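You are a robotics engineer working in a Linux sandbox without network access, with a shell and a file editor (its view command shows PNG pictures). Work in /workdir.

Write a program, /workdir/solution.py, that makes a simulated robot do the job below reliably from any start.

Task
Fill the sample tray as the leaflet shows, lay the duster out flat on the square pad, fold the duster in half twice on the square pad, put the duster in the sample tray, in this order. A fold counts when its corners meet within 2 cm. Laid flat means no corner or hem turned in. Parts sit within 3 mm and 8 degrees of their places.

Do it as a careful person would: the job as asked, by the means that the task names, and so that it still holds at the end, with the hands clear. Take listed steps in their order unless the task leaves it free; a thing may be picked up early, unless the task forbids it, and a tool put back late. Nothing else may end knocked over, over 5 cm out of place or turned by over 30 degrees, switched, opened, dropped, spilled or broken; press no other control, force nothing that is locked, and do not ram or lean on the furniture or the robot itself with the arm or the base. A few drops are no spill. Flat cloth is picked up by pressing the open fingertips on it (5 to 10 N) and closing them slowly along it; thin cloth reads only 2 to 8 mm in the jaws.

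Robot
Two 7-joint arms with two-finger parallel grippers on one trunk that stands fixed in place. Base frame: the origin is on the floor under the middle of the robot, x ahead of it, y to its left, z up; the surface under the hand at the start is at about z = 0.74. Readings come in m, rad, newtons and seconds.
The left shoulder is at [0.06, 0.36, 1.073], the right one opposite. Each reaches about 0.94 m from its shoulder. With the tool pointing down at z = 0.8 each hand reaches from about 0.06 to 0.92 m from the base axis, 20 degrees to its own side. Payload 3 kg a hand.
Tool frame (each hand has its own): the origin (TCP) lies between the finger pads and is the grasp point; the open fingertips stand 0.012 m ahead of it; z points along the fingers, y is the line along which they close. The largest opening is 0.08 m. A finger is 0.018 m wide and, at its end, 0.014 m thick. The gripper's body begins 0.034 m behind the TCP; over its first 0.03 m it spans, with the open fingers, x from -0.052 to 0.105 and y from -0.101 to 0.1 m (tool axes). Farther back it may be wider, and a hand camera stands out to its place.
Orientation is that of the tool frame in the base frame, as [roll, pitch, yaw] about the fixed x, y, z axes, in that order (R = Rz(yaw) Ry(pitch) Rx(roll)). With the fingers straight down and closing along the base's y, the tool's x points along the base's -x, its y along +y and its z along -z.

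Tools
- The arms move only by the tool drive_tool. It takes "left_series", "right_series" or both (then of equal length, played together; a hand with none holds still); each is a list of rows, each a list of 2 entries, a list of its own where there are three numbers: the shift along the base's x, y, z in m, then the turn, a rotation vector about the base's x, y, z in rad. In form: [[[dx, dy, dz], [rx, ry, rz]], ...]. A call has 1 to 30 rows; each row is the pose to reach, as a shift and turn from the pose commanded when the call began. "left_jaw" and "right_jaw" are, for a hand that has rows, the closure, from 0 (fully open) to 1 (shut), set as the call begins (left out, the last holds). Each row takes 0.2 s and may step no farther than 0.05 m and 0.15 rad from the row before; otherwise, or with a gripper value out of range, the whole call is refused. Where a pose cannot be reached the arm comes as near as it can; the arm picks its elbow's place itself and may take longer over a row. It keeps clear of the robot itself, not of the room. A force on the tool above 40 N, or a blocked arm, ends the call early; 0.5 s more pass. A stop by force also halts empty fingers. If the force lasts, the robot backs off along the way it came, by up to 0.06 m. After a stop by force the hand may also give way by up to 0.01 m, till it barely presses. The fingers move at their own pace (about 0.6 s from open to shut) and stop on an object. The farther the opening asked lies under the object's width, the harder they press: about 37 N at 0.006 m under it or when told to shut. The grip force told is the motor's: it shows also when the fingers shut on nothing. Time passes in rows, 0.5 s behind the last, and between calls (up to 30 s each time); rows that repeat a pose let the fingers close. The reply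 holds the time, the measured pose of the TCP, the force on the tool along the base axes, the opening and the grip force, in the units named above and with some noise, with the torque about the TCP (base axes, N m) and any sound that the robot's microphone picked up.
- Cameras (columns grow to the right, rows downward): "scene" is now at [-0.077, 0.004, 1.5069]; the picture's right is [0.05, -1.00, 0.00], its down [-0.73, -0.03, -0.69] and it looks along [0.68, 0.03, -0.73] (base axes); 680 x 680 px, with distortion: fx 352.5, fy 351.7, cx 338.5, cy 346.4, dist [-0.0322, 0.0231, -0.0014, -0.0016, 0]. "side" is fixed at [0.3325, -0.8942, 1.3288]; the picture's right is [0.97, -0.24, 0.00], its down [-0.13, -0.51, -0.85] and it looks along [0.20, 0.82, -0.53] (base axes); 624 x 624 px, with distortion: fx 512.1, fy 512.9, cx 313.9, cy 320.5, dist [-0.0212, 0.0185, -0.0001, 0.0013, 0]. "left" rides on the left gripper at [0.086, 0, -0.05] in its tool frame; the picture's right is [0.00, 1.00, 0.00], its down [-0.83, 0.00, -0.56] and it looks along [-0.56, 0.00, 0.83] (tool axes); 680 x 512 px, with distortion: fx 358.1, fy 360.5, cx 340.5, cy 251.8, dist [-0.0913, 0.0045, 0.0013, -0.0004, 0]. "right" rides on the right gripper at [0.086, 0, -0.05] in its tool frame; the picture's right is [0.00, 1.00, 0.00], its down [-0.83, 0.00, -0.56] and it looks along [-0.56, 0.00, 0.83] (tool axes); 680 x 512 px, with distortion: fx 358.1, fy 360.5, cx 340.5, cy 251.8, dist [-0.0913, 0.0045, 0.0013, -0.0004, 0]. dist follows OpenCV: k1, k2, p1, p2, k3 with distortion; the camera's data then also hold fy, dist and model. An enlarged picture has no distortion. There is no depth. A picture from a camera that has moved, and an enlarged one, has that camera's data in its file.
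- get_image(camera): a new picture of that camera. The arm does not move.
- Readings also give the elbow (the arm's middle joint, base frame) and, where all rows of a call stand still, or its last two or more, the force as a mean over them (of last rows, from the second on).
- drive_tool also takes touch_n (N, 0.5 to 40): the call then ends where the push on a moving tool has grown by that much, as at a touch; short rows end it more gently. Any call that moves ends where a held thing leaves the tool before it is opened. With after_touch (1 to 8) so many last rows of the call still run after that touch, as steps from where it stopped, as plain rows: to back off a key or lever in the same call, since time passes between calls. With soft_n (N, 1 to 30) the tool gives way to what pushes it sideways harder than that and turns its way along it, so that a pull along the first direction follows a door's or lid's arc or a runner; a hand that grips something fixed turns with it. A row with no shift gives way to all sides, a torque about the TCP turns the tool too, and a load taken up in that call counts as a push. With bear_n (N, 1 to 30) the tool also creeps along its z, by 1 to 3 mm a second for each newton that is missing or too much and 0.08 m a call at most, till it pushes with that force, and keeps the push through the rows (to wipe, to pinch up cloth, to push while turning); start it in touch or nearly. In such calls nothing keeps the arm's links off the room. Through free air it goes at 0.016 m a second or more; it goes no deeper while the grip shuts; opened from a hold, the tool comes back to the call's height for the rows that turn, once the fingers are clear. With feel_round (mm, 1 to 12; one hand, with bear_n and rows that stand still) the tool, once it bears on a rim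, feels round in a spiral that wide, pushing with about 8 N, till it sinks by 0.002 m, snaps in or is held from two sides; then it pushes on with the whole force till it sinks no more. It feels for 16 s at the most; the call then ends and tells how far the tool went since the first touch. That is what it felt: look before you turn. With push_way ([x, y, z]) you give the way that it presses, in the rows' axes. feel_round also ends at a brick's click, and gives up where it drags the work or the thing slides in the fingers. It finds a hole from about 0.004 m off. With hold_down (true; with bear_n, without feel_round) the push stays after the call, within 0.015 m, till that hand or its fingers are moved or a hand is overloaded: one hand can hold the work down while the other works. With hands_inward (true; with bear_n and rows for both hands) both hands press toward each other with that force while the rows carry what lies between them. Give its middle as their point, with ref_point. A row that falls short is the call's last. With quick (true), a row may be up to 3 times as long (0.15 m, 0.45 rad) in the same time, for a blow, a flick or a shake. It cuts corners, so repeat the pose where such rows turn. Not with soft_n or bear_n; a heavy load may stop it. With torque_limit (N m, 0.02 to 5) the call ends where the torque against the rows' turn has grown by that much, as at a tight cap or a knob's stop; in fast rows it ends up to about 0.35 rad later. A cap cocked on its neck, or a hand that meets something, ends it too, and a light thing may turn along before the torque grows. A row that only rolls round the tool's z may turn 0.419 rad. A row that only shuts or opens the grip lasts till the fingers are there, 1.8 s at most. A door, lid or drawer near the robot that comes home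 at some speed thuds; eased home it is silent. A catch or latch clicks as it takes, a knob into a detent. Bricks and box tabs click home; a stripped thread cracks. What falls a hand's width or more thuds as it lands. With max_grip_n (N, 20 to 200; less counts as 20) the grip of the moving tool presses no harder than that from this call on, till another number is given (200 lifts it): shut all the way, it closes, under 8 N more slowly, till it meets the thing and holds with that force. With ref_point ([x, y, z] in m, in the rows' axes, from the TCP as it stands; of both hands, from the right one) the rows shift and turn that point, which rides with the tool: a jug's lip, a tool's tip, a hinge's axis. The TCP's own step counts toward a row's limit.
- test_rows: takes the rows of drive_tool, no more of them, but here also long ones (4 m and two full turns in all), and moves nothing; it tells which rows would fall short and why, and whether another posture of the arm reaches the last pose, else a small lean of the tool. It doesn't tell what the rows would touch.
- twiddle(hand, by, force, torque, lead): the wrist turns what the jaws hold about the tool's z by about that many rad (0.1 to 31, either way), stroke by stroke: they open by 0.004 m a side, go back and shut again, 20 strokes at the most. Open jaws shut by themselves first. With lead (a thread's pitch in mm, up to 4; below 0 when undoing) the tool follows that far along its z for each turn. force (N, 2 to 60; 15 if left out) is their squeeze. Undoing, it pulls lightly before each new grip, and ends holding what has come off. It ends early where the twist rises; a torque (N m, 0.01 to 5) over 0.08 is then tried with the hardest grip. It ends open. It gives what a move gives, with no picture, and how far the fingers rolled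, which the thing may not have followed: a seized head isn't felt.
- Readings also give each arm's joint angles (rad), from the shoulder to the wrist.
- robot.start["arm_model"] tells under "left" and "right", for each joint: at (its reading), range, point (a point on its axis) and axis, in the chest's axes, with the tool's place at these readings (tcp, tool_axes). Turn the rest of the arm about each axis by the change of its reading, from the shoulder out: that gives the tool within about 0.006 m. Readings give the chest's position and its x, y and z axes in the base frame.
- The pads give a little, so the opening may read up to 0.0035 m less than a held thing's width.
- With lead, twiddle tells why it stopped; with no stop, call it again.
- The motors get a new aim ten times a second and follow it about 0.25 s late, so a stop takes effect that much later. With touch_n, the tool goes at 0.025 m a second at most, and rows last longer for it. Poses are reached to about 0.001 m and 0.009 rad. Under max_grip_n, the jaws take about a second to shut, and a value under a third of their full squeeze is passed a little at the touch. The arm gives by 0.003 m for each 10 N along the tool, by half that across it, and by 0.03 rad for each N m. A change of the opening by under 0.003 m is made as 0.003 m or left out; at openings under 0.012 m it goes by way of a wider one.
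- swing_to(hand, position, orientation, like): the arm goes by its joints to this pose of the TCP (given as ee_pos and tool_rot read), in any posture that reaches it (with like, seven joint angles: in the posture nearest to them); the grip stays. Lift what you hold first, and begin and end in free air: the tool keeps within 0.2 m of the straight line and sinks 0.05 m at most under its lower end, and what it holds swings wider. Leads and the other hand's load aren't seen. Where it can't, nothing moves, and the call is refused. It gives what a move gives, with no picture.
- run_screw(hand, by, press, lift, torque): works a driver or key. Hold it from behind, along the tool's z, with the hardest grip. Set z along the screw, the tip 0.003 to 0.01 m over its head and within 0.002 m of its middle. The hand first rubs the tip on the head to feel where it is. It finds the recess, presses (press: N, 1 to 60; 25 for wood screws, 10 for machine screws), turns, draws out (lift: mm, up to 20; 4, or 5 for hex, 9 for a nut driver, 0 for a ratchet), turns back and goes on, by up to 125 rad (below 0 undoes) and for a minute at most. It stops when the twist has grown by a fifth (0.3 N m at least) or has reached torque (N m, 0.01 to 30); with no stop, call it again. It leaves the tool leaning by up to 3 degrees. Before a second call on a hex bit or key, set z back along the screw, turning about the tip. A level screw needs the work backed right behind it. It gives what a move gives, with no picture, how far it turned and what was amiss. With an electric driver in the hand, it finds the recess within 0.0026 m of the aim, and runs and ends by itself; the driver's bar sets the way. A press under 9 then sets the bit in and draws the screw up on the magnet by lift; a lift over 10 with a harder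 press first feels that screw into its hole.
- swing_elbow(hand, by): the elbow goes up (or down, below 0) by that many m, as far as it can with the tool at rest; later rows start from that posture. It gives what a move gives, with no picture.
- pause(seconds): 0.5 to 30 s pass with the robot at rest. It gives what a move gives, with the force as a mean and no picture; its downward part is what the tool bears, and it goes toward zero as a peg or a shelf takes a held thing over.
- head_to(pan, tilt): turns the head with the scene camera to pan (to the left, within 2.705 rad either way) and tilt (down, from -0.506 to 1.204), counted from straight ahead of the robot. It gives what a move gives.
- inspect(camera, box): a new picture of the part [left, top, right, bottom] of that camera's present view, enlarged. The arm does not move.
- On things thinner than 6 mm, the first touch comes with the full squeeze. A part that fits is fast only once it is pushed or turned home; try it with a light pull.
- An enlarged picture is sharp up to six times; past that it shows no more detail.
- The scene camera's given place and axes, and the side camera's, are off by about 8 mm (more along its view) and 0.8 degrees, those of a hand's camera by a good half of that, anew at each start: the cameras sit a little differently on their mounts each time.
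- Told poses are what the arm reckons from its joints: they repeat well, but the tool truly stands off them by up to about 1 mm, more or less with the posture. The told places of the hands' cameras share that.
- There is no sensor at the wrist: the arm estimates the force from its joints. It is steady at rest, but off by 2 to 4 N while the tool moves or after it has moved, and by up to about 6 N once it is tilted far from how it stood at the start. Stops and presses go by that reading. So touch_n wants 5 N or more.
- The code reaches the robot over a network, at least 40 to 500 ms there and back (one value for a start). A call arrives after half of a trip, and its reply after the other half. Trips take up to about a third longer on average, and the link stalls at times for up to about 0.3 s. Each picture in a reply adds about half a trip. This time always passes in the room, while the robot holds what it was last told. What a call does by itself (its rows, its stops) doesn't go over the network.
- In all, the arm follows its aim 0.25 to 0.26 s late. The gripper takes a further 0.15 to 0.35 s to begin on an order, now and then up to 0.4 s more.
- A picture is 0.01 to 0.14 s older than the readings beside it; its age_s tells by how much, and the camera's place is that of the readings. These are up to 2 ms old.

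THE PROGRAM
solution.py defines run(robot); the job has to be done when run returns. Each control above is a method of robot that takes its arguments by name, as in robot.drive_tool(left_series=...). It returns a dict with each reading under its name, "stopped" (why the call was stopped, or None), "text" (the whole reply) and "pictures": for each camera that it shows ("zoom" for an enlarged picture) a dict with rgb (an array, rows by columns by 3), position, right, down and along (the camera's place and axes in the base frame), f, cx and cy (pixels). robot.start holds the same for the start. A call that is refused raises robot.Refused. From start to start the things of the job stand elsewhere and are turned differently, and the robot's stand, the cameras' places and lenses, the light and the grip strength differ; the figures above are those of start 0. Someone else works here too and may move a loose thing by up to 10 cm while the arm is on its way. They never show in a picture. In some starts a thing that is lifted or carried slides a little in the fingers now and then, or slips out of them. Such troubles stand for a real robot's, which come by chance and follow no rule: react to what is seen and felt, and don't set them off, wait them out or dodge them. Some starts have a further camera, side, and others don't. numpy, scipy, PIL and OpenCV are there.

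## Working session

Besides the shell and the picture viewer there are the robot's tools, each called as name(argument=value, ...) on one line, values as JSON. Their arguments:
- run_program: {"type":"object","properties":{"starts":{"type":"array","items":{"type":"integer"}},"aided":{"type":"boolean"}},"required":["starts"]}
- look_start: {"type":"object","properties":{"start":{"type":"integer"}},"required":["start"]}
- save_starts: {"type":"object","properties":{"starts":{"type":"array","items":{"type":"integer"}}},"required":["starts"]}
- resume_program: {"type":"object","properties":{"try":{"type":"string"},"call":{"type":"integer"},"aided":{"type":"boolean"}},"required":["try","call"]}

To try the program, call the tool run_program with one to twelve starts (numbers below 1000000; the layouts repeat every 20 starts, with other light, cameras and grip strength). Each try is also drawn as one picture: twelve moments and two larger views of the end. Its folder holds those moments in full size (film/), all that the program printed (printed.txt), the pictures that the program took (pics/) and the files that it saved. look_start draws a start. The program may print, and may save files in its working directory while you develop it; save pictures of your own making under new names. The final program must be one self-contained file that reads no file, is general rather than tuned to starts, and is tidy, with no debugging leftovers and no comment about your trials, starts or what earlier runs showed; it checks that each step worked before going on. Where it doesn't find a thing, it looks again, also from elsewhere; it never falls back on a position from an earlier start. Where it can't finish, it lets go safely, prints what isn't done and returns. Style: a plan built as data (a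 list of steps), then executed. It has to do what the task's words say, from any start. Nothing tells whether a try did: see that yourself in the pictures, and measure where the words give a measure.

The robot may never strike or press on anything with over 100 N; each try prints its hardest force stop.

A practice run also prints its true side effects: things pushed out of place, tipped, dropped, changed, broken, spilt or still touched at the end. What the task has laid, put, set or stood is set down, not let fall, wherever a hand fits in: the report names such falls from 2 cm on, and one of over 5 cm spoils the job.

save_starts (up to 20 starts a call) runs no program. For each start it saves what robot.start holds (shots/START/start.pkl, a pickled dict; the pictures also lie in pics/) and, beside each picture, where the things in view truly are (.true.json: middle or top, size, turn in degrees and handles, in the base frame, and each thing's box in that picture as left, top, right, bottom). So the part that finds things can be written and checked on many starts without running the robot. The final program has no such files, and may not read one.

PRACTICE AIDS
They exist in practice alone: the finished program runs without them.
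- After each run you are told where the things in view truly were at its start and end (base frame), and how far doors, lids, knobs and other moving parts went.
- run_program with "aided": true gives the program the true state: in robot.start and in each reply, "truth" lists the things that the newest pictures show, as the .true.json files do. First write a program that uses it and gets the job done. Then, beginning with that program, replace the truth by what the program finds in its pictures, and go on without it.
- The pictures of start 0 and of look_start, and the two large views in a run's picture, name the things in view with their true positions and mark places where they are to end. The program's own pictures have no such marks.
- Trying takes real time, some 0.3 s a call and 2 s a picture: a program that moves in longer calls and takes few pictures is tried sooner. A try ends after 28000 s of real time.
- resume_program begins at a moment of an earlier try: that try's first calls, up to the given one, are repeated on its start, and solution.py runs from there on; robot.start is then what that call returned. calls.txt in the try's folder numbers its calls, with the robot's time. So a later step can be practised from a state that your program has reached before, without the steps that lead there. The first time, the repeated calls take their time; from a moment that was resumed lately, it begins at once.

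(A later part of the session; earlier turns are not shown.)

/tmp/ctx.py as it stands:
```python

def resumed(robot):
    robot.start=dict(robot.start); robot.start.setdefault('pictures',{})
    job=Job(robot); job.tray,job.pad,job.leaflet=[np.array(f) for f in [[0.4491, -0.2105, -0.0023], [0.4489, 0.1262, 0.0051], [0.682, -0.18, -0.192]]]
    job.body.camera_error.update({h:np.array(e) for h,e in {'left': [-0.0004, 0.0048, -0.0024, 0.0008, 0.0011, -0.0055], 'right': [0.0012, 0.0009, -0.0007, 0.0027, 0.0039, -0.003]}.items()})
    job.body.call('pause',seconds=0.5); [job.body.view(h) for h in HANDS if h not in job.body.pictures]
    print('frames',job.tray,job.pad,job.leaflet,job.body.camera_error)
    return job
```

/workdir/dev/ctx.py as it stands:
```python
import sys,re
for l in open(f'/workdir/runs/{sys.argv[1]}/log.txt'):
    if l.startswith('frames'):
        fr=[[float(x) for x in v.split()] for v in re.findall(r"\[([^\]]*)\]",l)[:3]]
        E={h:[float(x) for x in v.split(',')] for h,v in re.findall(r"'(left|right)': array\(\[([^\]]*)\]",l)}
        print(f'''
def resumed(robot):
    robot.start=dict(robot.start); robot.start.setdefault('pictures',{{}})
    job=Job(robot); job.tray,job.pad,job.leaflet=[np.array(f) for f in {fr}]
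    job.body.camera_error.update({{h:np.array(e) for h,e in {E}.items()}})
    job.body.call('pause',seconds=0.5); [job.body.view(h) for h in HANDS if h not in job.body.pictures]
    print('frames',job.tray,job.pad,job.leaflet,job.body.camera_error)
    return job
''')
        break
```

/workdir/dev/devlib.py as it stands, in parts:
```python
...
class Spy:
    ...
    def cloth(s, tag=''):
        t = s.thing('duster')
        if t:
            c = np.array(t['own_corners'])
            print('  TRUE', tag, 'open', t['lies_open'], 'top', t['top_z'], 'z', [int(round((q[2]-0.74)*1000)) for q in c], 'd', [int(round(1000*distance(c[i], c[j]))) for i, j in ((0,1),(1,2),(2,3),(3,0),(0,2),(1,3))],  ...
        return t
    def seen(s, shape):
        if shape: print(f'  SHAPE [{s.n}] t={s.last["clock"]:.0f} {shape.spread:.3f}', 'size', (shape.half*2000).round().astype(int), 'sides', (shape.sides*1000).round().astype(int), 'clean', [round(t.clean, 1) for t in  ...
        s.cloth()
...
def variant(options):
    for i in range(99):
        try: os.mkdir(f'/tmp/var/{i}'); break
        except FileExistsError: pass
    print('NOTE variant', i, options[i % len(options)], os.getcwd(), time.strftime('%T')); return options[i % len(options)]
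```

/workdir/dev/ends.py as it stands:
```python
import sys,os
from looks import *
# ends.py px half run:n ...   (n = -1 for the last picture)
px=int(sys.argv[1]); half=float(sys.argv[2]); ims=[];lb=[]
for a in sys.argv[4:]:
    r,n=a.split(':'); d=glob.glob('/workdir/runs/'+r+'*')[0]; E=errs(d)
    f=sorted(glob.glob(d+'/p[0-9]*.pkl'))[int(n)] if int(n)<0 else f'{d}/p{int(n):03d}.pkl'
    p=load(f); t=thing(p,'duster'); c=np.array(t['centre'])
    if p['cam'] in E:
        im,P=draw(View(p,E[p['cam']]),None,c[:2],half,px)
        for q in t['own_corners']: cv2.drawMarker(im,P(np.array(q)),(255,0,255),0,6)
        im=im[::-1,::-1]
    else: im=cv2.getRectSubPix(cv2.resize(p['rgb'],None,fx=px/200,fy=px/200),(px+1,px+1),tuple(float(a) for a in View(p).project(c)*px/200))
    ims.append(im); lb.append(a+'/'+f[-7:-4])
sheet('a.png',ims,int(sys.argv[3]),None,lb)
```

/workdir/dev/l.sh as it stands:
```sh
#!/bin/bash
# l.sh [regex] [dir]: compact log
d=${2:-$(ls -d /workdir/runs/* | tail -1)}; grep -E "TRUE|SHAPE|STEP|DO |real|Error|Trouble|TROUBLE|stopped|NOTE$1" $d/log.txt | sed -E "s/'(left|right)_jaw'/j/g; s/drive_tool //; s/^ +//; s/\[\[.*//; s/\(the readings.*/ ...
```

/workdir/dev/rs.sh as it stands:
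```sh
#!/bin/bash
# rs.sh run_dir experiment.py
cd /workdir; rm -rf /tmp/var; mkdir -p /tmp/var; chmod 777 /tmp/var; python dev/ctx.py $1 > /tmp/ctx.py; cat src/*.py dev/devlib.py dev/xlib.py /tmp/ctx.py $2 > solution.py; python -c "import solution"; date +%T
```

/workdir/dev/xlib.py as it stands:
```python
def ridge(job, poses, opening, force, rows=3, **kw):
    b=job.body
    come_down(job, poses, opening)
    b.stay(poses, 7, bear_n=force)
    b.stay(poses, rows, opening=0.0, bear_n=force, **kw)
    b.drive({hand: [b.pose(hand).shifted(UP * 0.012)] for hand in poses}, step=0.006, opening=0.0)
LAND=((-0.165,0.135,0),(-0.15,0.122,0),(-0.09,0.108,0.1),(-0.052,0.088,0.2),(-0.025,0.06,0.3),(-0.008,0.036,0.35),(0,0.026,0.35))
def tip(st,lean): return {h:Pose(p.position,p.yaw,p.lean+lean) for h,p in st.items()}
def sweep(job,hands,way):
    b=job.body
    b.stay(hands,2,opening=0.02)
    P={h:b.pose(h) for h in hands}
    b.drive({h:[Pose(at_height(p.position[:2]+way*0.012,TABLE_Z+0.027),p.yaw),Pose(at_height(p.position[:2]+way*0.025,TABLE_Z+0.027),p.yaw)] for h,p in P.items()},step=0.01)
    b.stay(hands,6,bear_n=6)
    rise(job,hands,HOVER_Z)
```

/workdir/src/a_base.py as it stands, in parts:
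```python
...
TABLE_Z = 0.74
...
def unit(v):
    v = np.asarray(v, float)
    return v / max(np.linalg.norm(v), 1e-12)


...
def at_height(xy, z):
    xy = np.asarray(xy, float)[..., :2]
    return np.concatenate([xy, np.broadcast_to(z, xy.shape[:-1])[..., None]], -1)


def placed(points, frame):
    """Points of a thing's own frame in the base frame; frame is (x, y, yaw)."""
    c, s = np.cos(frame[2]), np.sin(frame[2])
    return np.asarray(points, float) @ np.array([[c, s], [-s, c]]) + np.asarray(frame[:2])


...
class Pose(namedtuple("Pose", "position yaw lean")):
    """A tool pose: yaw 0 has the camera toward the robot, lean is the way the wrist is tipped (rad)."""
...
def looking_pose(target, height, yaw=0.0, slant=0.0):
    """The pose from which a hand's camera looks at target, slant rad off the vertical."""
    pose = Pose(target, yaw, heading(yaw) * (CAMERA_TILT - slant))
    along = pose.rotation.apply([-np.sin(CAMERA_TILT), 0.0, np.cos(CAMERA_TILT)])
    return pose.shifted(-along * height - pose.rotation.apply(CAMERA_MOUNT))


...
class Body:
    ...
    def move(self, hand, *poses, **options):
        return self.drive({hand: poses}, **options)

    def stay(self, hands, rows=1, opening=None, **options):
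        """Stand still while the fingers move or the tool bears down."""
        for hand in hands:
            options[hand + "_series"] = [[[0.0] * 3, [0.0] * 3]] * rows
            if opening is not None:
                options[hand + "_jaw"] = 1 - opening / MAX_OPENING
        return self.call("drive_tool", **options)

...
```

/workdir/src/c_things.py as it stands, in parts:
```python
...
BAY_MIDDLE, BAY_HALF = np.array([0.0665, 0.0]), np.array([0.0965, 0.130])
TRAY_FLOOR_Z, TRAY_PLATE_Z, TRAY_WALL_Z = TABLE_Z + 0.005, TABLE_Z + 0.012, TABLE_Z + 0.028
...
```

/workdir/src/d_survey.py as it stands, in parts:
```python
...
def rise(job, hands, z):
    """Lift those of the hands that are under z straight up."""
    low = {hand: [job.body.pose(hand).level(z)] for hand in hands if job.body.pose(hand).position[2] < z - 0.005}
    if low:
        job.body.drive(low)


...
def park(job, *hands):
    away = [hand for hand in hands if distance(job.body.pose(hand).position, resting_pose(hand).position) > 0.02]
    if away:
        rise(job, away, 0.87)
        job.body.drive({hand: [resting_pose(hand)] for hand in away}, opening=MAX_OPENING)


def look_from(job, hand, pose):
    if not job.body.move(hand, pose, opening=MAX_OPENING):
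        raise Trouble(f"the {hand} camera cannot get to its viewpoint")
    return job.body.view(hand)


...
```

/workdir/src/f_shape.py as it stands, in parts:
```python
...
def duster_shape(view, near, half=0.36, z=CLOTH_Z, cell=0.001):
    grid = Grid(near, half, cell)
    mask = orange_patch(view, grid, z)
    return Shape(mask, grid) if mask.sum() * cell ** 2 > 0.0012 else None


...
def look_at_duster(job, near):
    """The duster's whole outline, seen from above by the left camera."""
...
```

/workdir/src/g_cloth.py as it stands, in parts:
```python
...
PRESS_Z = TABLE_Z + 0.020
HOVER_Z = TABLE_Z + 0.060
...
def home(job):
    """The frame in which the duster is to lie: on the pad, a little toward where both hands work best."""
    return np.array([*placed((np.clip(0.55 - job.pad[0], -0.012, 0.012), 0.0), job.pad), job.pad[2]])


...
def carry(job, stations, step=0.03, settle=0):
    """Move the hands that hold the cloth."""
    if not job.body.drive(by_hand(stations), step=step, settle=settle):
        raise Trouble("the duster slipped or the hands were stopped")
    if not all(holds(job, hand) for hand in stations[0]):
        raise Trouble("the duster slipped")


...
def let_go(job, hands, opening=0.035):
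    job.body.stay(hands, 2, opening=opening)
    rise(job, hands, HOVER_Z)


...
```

View /workdir/view/a.png

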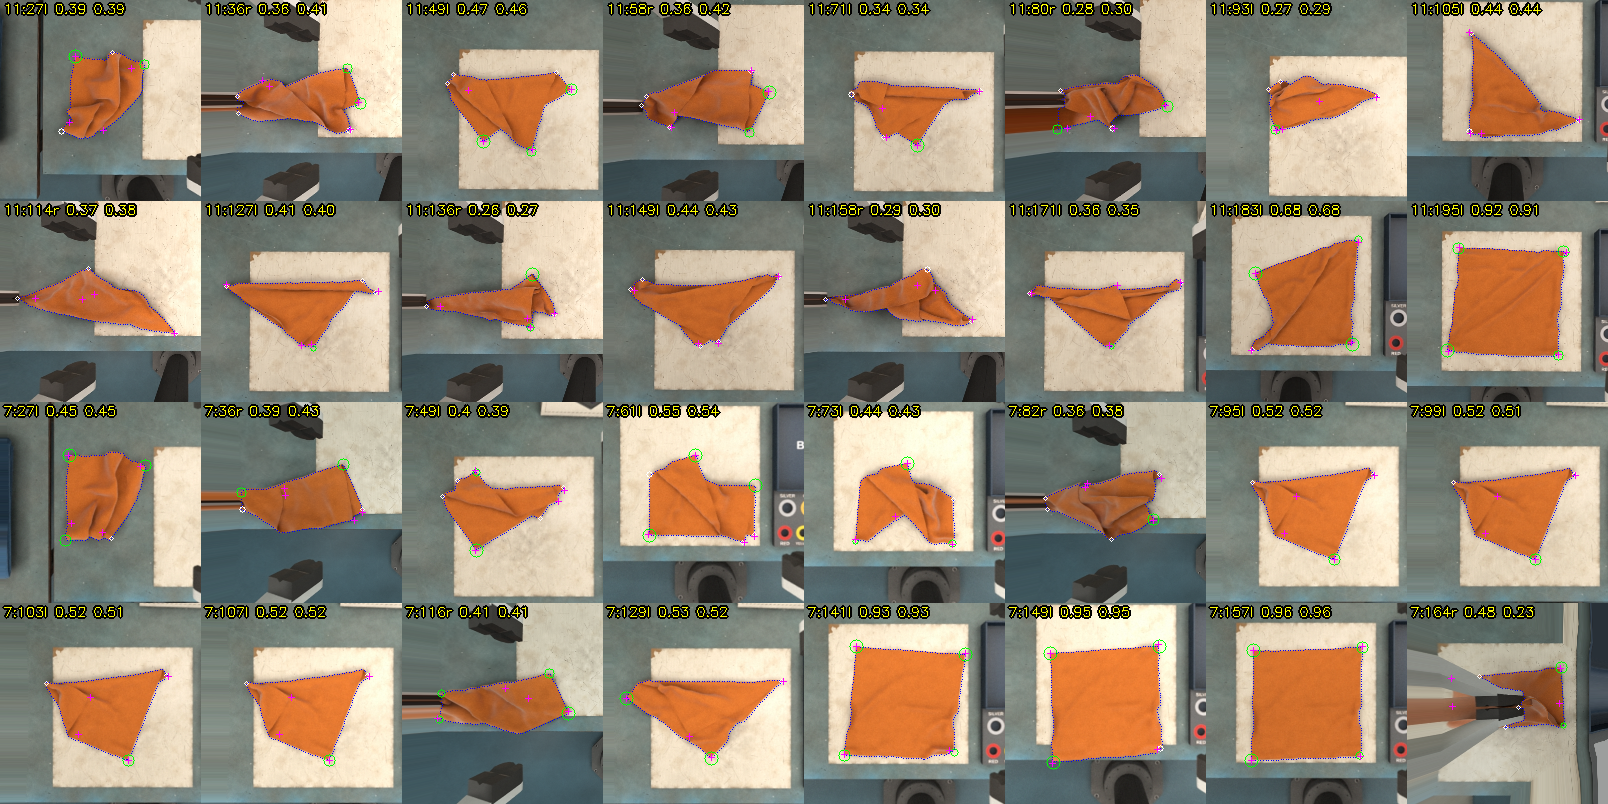

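```bash
cd /workdir; tail -2 runs/033_start10/calls.txt; cat >> dev/xlib.py <<'EOF'
def patc(job,hand,corner,out,z0=0.0,force=10,yaw=0.0):
    b=job.body
    st=[Pose(at_height(corner-out*back,PRESS_Z+z0+high),yaw) for back,high in ((0.055,0.05),(0.055,0.026),(0.03,0.014),(0.018,0.004))]
    b.move(hand,st[0],opening=0.0); b.move(hand,*st[1:],step=0.012)
    b.stay([hand],7,bear_n=force); rise(job,[hand],HOVER_Z+0.02)
EOF
cat > dev/x.py <<'EOF'
@dev
def run(robot):
    job=resumed(robot); b=job.body
    op,F,inset,dip=variant([(0.046,12,0.016,0.04),(0.06,10,0.026,0.0)])
    sh=look_at_duster(job, job.pad[:2]); h=home(job)[:2]
    patc(job,'left',placed(sh.half*[-1,1],sh.frame),unit([-1,1]))
    sh=look_at_duster(job, job.pad[:2]); park(job,'left')
    place=placed((0.0,inset-sh.half[1]),sh.frame)
    ridge(job,{'right':Pose(at_height(place,PRESS_Z+0.003),sh.frame[2],-Y*dip)},op,F)
    robot.cloth('pinched')
    stations = [Pose(at_height(place - Y * 0.03, TABLE_Z + 0.065), sh.frame[2],-Y*0.2)]
    stations += [Pose(at_height(placed(BAY_MIDDLE + Y * aside, job.tray), TABLE_Z + high), job.tray[2],-Y*l)
                 for aside, high,l in ((0.12, 0.075,0.3), (0.03, 0.075,0.3), (-0.055, 0.045,0.3), (-0.065, 0.032,0.3))]
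    carry(job, [{"right": s} for s in stations], step=0.02)
    robot.cloth('down')
    let_go(job,['right'],0.035)
    bay = placed(BAY_MIDDLE, job.tray)
    def look():
        sh=duster_shape(look_from(job, "right", looking_pose(at_height(bay, TABLE_Z), 0.3, 0.0, 0.15)), bay, 0.25, TRAY_FLOOR_Z + 0.012)
        robot.seen(sh); return sh
    sh=look()
    patc(job,'right',placed(sh.half*[-1,1],sh.frame),unit([-1,1]),0.003)
    look()
EOF
dev/rs.sh 029_start10 dev/x.py
```

```text
152 279.6 s drive_tool
153 279.8 s get_image
21:38:34
```

resume_program(try="033_start10", call=153, aided=true)

```text
start 10: the program ran to its end; ended at 328 s after 27 calls; force stops 0; side effects: none; picture: runs/035_start10/film.png
truly, at the start (base frame, m): gold sample reflector middle [0.471, -0.571, 0.754], turned 68.0 degrees; white sample reflector middle [0.452, -0.386, 0.754], turned -6.0 degrees; silver sample reflector middle [0.486, -0.483, 0.754], turned -15.0 degrees; brown sample reflector middle [0.573, -0.569, 0.754], turned -80.0 degrees; black sample reflector middle [0.526, -0.41, 0.754], turned 75.0 degrees; blue sample lens middle [0.393, -0.5, 0.751], turned -168.0 degrees; pink sample lens middle [0.712, -0.486, 0.751], turned -154.0 degrees; red sample lens middle [0.284, -0.575, 0.751], turned 152.0 degrees; purple sample lens middle [0.621, -0.484, 0.751], turned -177.0 degrees; yellow sample lens middle [0.309, -0.458, 0.751], turned -21.0 degrees; green sample lens middle [0.378, -0.438, 0.751], turned 17.0 degrees; duster middle [0.503, 0.403, 0.757], its own corners [[0.461, 0.494, 0.741], [0.445, 0.395, 0.741], [0.584, 0.317, 0.741], [0.595, 0.478, 0.741]], 35% lying open; square pad top [0.45, 0.125, 0.742], turned -90.0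 degrees; sample tray top [0.517, -0.21, 0.745], turned -90.0 degrees; sample tray middle [0.45, -0.21, 0.754], turned -90.0 degrees; sample tray leaflet middle [0.782, -0.198, 0.873], turned -101.0 degrees
truly, at the end (base frame, m): gold sample reflector middle [0.471, -0.571, 0.754], turned 68.0 degrees; white sample reflector middle [0.452, -0.386, 0.754], turned -6.0 degrees; silver sample reflector middle [0.486, -0.483, 0.754], turned -15.0 degrees; brown sample reflector middle [0.573, -0.569, 0.754], turned -80.0 degrees; black sample reflector middle [0.526, -0.41, 0.754], turned 75.0 degrees; blue sample lens middle [0.393, -0.5, 0.751], turned -168.0 degrees; pink sample lens middle [0.712, -0.486, 0.751], turned -154.0 degrees; red sample lens middle [0.284, -0.575, 0.751], turned 152.0 degrees; purple sample lens middle [0.621, -0.484, 0.751], turned -177.0 degrees; yellow sample lens middle [0.309, -0.458, 0.751], turned -21.0 degrees; green sample lens middle [0.378, -0.438, 0.751], turned 17.0 degrees; duster middle [0.516, -0.231, 0.751], its own corners [[0.45, -0.177, 0.762], [0.449, -0.177, 0.746], [0.449, -0.166, 0.746], [0.461, -0.164, 0.76]], 25% lying open; square pad top [0.45, 0.125, 0.742], turned -90.0 degrees; sample tray top [0.517, -0.21, 0.745], turned -90.0 degrees; sample tray middle [0.45, -0.21, 0.754], turned -90.0 degrees; sample tray leaflet middle [0.782, -0.198, 0.873], turned -101.0 degrees
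```

resume_program(try="033_start10", call=153, aided=true)

```text
start 10: the program ran to its end; ended at 327 s after 27 calls; force stops 0; side effects: none; picture: runs/036_start10/film.png
truly, at the start (base frame, m): gold sample reflector middle [0.471, -0.571, 0.754], turned 68.0 degrees; white sample reflector middle [0.452, -0.386, 0.754], turned -6.0 degrees; silver sample reflector middle [0.486, -0.483, 0.754], turned -15.0 degrees; brown sample reflector middle [0.573, -0.569, 0.754], turned -80.0 degrees; black sample reflector middle [0.526, -0.41, 0.754], turned 75.0 degrees; blue sample lens middle [0.393, -0.5, 0.751], turned -168.0 degrees; pink sample lens middle [0.712, -0.486, 0.751], turned -154.0 degrees; red sample lens middle [0.284, -0.575, 0.751], turned 152.0 degrees; purple sample lens middle [0.621, -0.484, 0.751], turned -177.0 degrees; yellow sample lens middle [0.309, -0.458, 0.751], turned -21.0 degrees; green sample lens middle [0.378, -0.438, 0.751], turned 17.0 degrees; duster middle [0.503, 0.403, 0.757], its own corners [[0.461, 0.494, 0.741], [0.445, 0.395, 0.741], [0.584, 0.317, 0.741], [0.595, 0.478, 0.741]], 35% lying open; square pad top [0.45, 0.125, 0.742], turned -90.0 degrees; sample tray top [0.517, -0.21, 0.745], turned -90.0 degrees; sample tray middle [0.45, -0.21, 0.754], turned -90.0 degrees; sample tray leaflet middle [0.782, -0.198, 0.873], turned -101.0 degrees
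truly, at the end (base frame, m): gold sample reflector middle [0.471, -0.571, 0.754], turned 68.0 degrees; white sample reflector middle [0.452, -0.386, 0.754], turned -6.0 degrees; silver sample reflector middle [0.486, -0.483, 0.754], turned -15.0 degrees; brown sample reflector middle [0.573, -0.569, 0.754], turned -80.0 degrees; black sample reflector middle [0.526, -0.41, 0.754], turned 75.0 degrees; blue sample lens middle [0.393, -0.5, 0.751], turned -168.0 degrees; pink sample lens middle [0.712, -0.486, 0.751], turned -154.0 degrees; red sample lens middle [0.284, -0.575, 0.751], turned 152.0 degrees; purple sample lens middle [0.621, -0.484, 0.751], turned -177.0 degrees; yellow sample lens middle [0.309, -0.458, 0.751], turned -21.0 degrees; green sample lens middle [0.378, -0.438, 0.751], turned 17.0 degrees; duster middle [0.519, -0.243, 0.751], its own corners [[0.445, -0.199, 0.76], [0.455, -0.187, 0.746], [0.454, -0.178, 0.746], [0.465, -0.179, 0.762]], 25% lying open; square pad top [0.45, 0.125, 0.742], turned -90.0 degrees; sample tray top [0.517, -0.21, 0.745], turned -90.0 degrees; sample tray middle [0.45, -0.21, 0.754], turned -90.0 degrees; sample tray leaflet middle [0.782, -0.198, 0.873], turned -101.0 degrees
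```

```bash
cd /workdir; for d in $(ls -d runs/* | tail -2); do dev/l.sh "|bear_n.*jaw|Error" $d; done; cd dev; python ends.py 260 0.12 6 035:-3 035:-2 035:-1 036:-3 036:-2 036:-1
```

```text
NOTE variant 0 (0.046, 12, 0.016, 0.04) /workdir/runs/035_start10 21:39:47
SHAPE [4] t=282 0.263 size [138 142] sides [133 127 133 131] clean [0.9, 0.8, 0.8, 0.4] [ 0.46   0.078 -0.021]
TRUE  open 0.27 top 0.765 z [25, 3, 3, 20] d [26, 12, 23, 11, 23, 29] 
SHAPE [10] t=295 0.263 size [137 142] sides [132 128 132 132] clean [0.8, 0.8, 0.8, 0.4] [ 0.46   0.078 -0.023]
TRUE  open 0.27 top 0.764 z [19, 3, 3, 15] d [21, 13, 17, 11, 16, 26] 
[15] t=308.9 {'bear_n': 12, j: 1.0} Rx3 [0.4609, 0.0242, 0.7567] F[-2.4, -1.3, 14.2] o=0.0036/43.3
TRUE pinched open 0.24 top 0.771 z [18, 3, 3, 17] d [17, 13, 20, 15, 17, 27] 
TRUE down open 0.24 top 0.782 z [23, 6, 6, 21] d [17, 10, 20, 17, 20, 23] 
SHAPE [21] t=319 0.245 size [134 141] sides [126 129 132 140] clean [0.6, 0.7, 0.9, 0.5] [ 0.516 -0.232  0.028]
TRUE  open 0.25 top 0.774 z [22, 6, 6, 20] d [16, 10, 19, 17, 19, 23] 
SHAPE [27] t=328 0.245 size [134 140] sides [126 129 132 141] clean [0.5, 0.7, 0.9, 0.6] [ 0.516 -0.232  0.034]
TRUE  open 0.25 top 0.774 z [22, 6, 6, 20] d [16, 11, 19, 17, 19, 23] 
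real 103.43334102630615
NOTE variant 1 (0.06, 10, 0.026, 0.0) /workdir/runs/036_start10 21:42:10
SHAPE [4] t=282 0.264 size [138 142] sides [132 128 134 131] clean [0.9, 0.8, 0.8, 0.3] [ 0.46   0.078 -0.023]
TRUE  open 0.27 top 0.765 z [25, 3, 3, 20] d [26, 12, 23, 11, 23, 29] 
SHAPE [10] t=295 0.264 size [138 142] sides [133 128 132 133] clean [0.8, 0.8, 0.8, 0.4] [ 0.461  0.078 -0.015]
TRUE  open 0.27 top 0.764 z [19, 3, 3, 15] d [21, 13, 17, 11, 17, 26] 
[15] t=307.9 {'bear_n': 10, j: 1.0} Rx3 [0.4608, 0.0346, 0.7572] F[-0.3, 2.9, 9.8] o=0.0059/35.9
TRUE pinched open 0.22 top 0.775 z [19, 3, 3, 18] d [16, 13, 20, 22, 21, 26] 
TRUE down open 0.22 top 0.784 z [20, 6, 6, 24] d [25, 8, 22, 33, 31, 22] 
SHAPE [21] t=318 0.239 size [136 138] sides [122 130 121 136] clean [0.3, 0.7, 0.9, 0.1] [ 0.515 -0.242  0.071]
TRUE  open 0.25 top 0.77 z [21, 6, 6, 23] d [22, 8, 20, 28, 27, 21] 
SHAPE [27] t=326 0.239 size [136 137] sides [122 129 120 136] clean [0.3, 0.7, 0.9, 0.1] [ 0.515 -0.243  0.066]
TRUE  open 0.25 top 0.77 z [20, 6, 6, 22] d [21, 9, 19, 28, 27, 20] 
real 97.5487117767334
```

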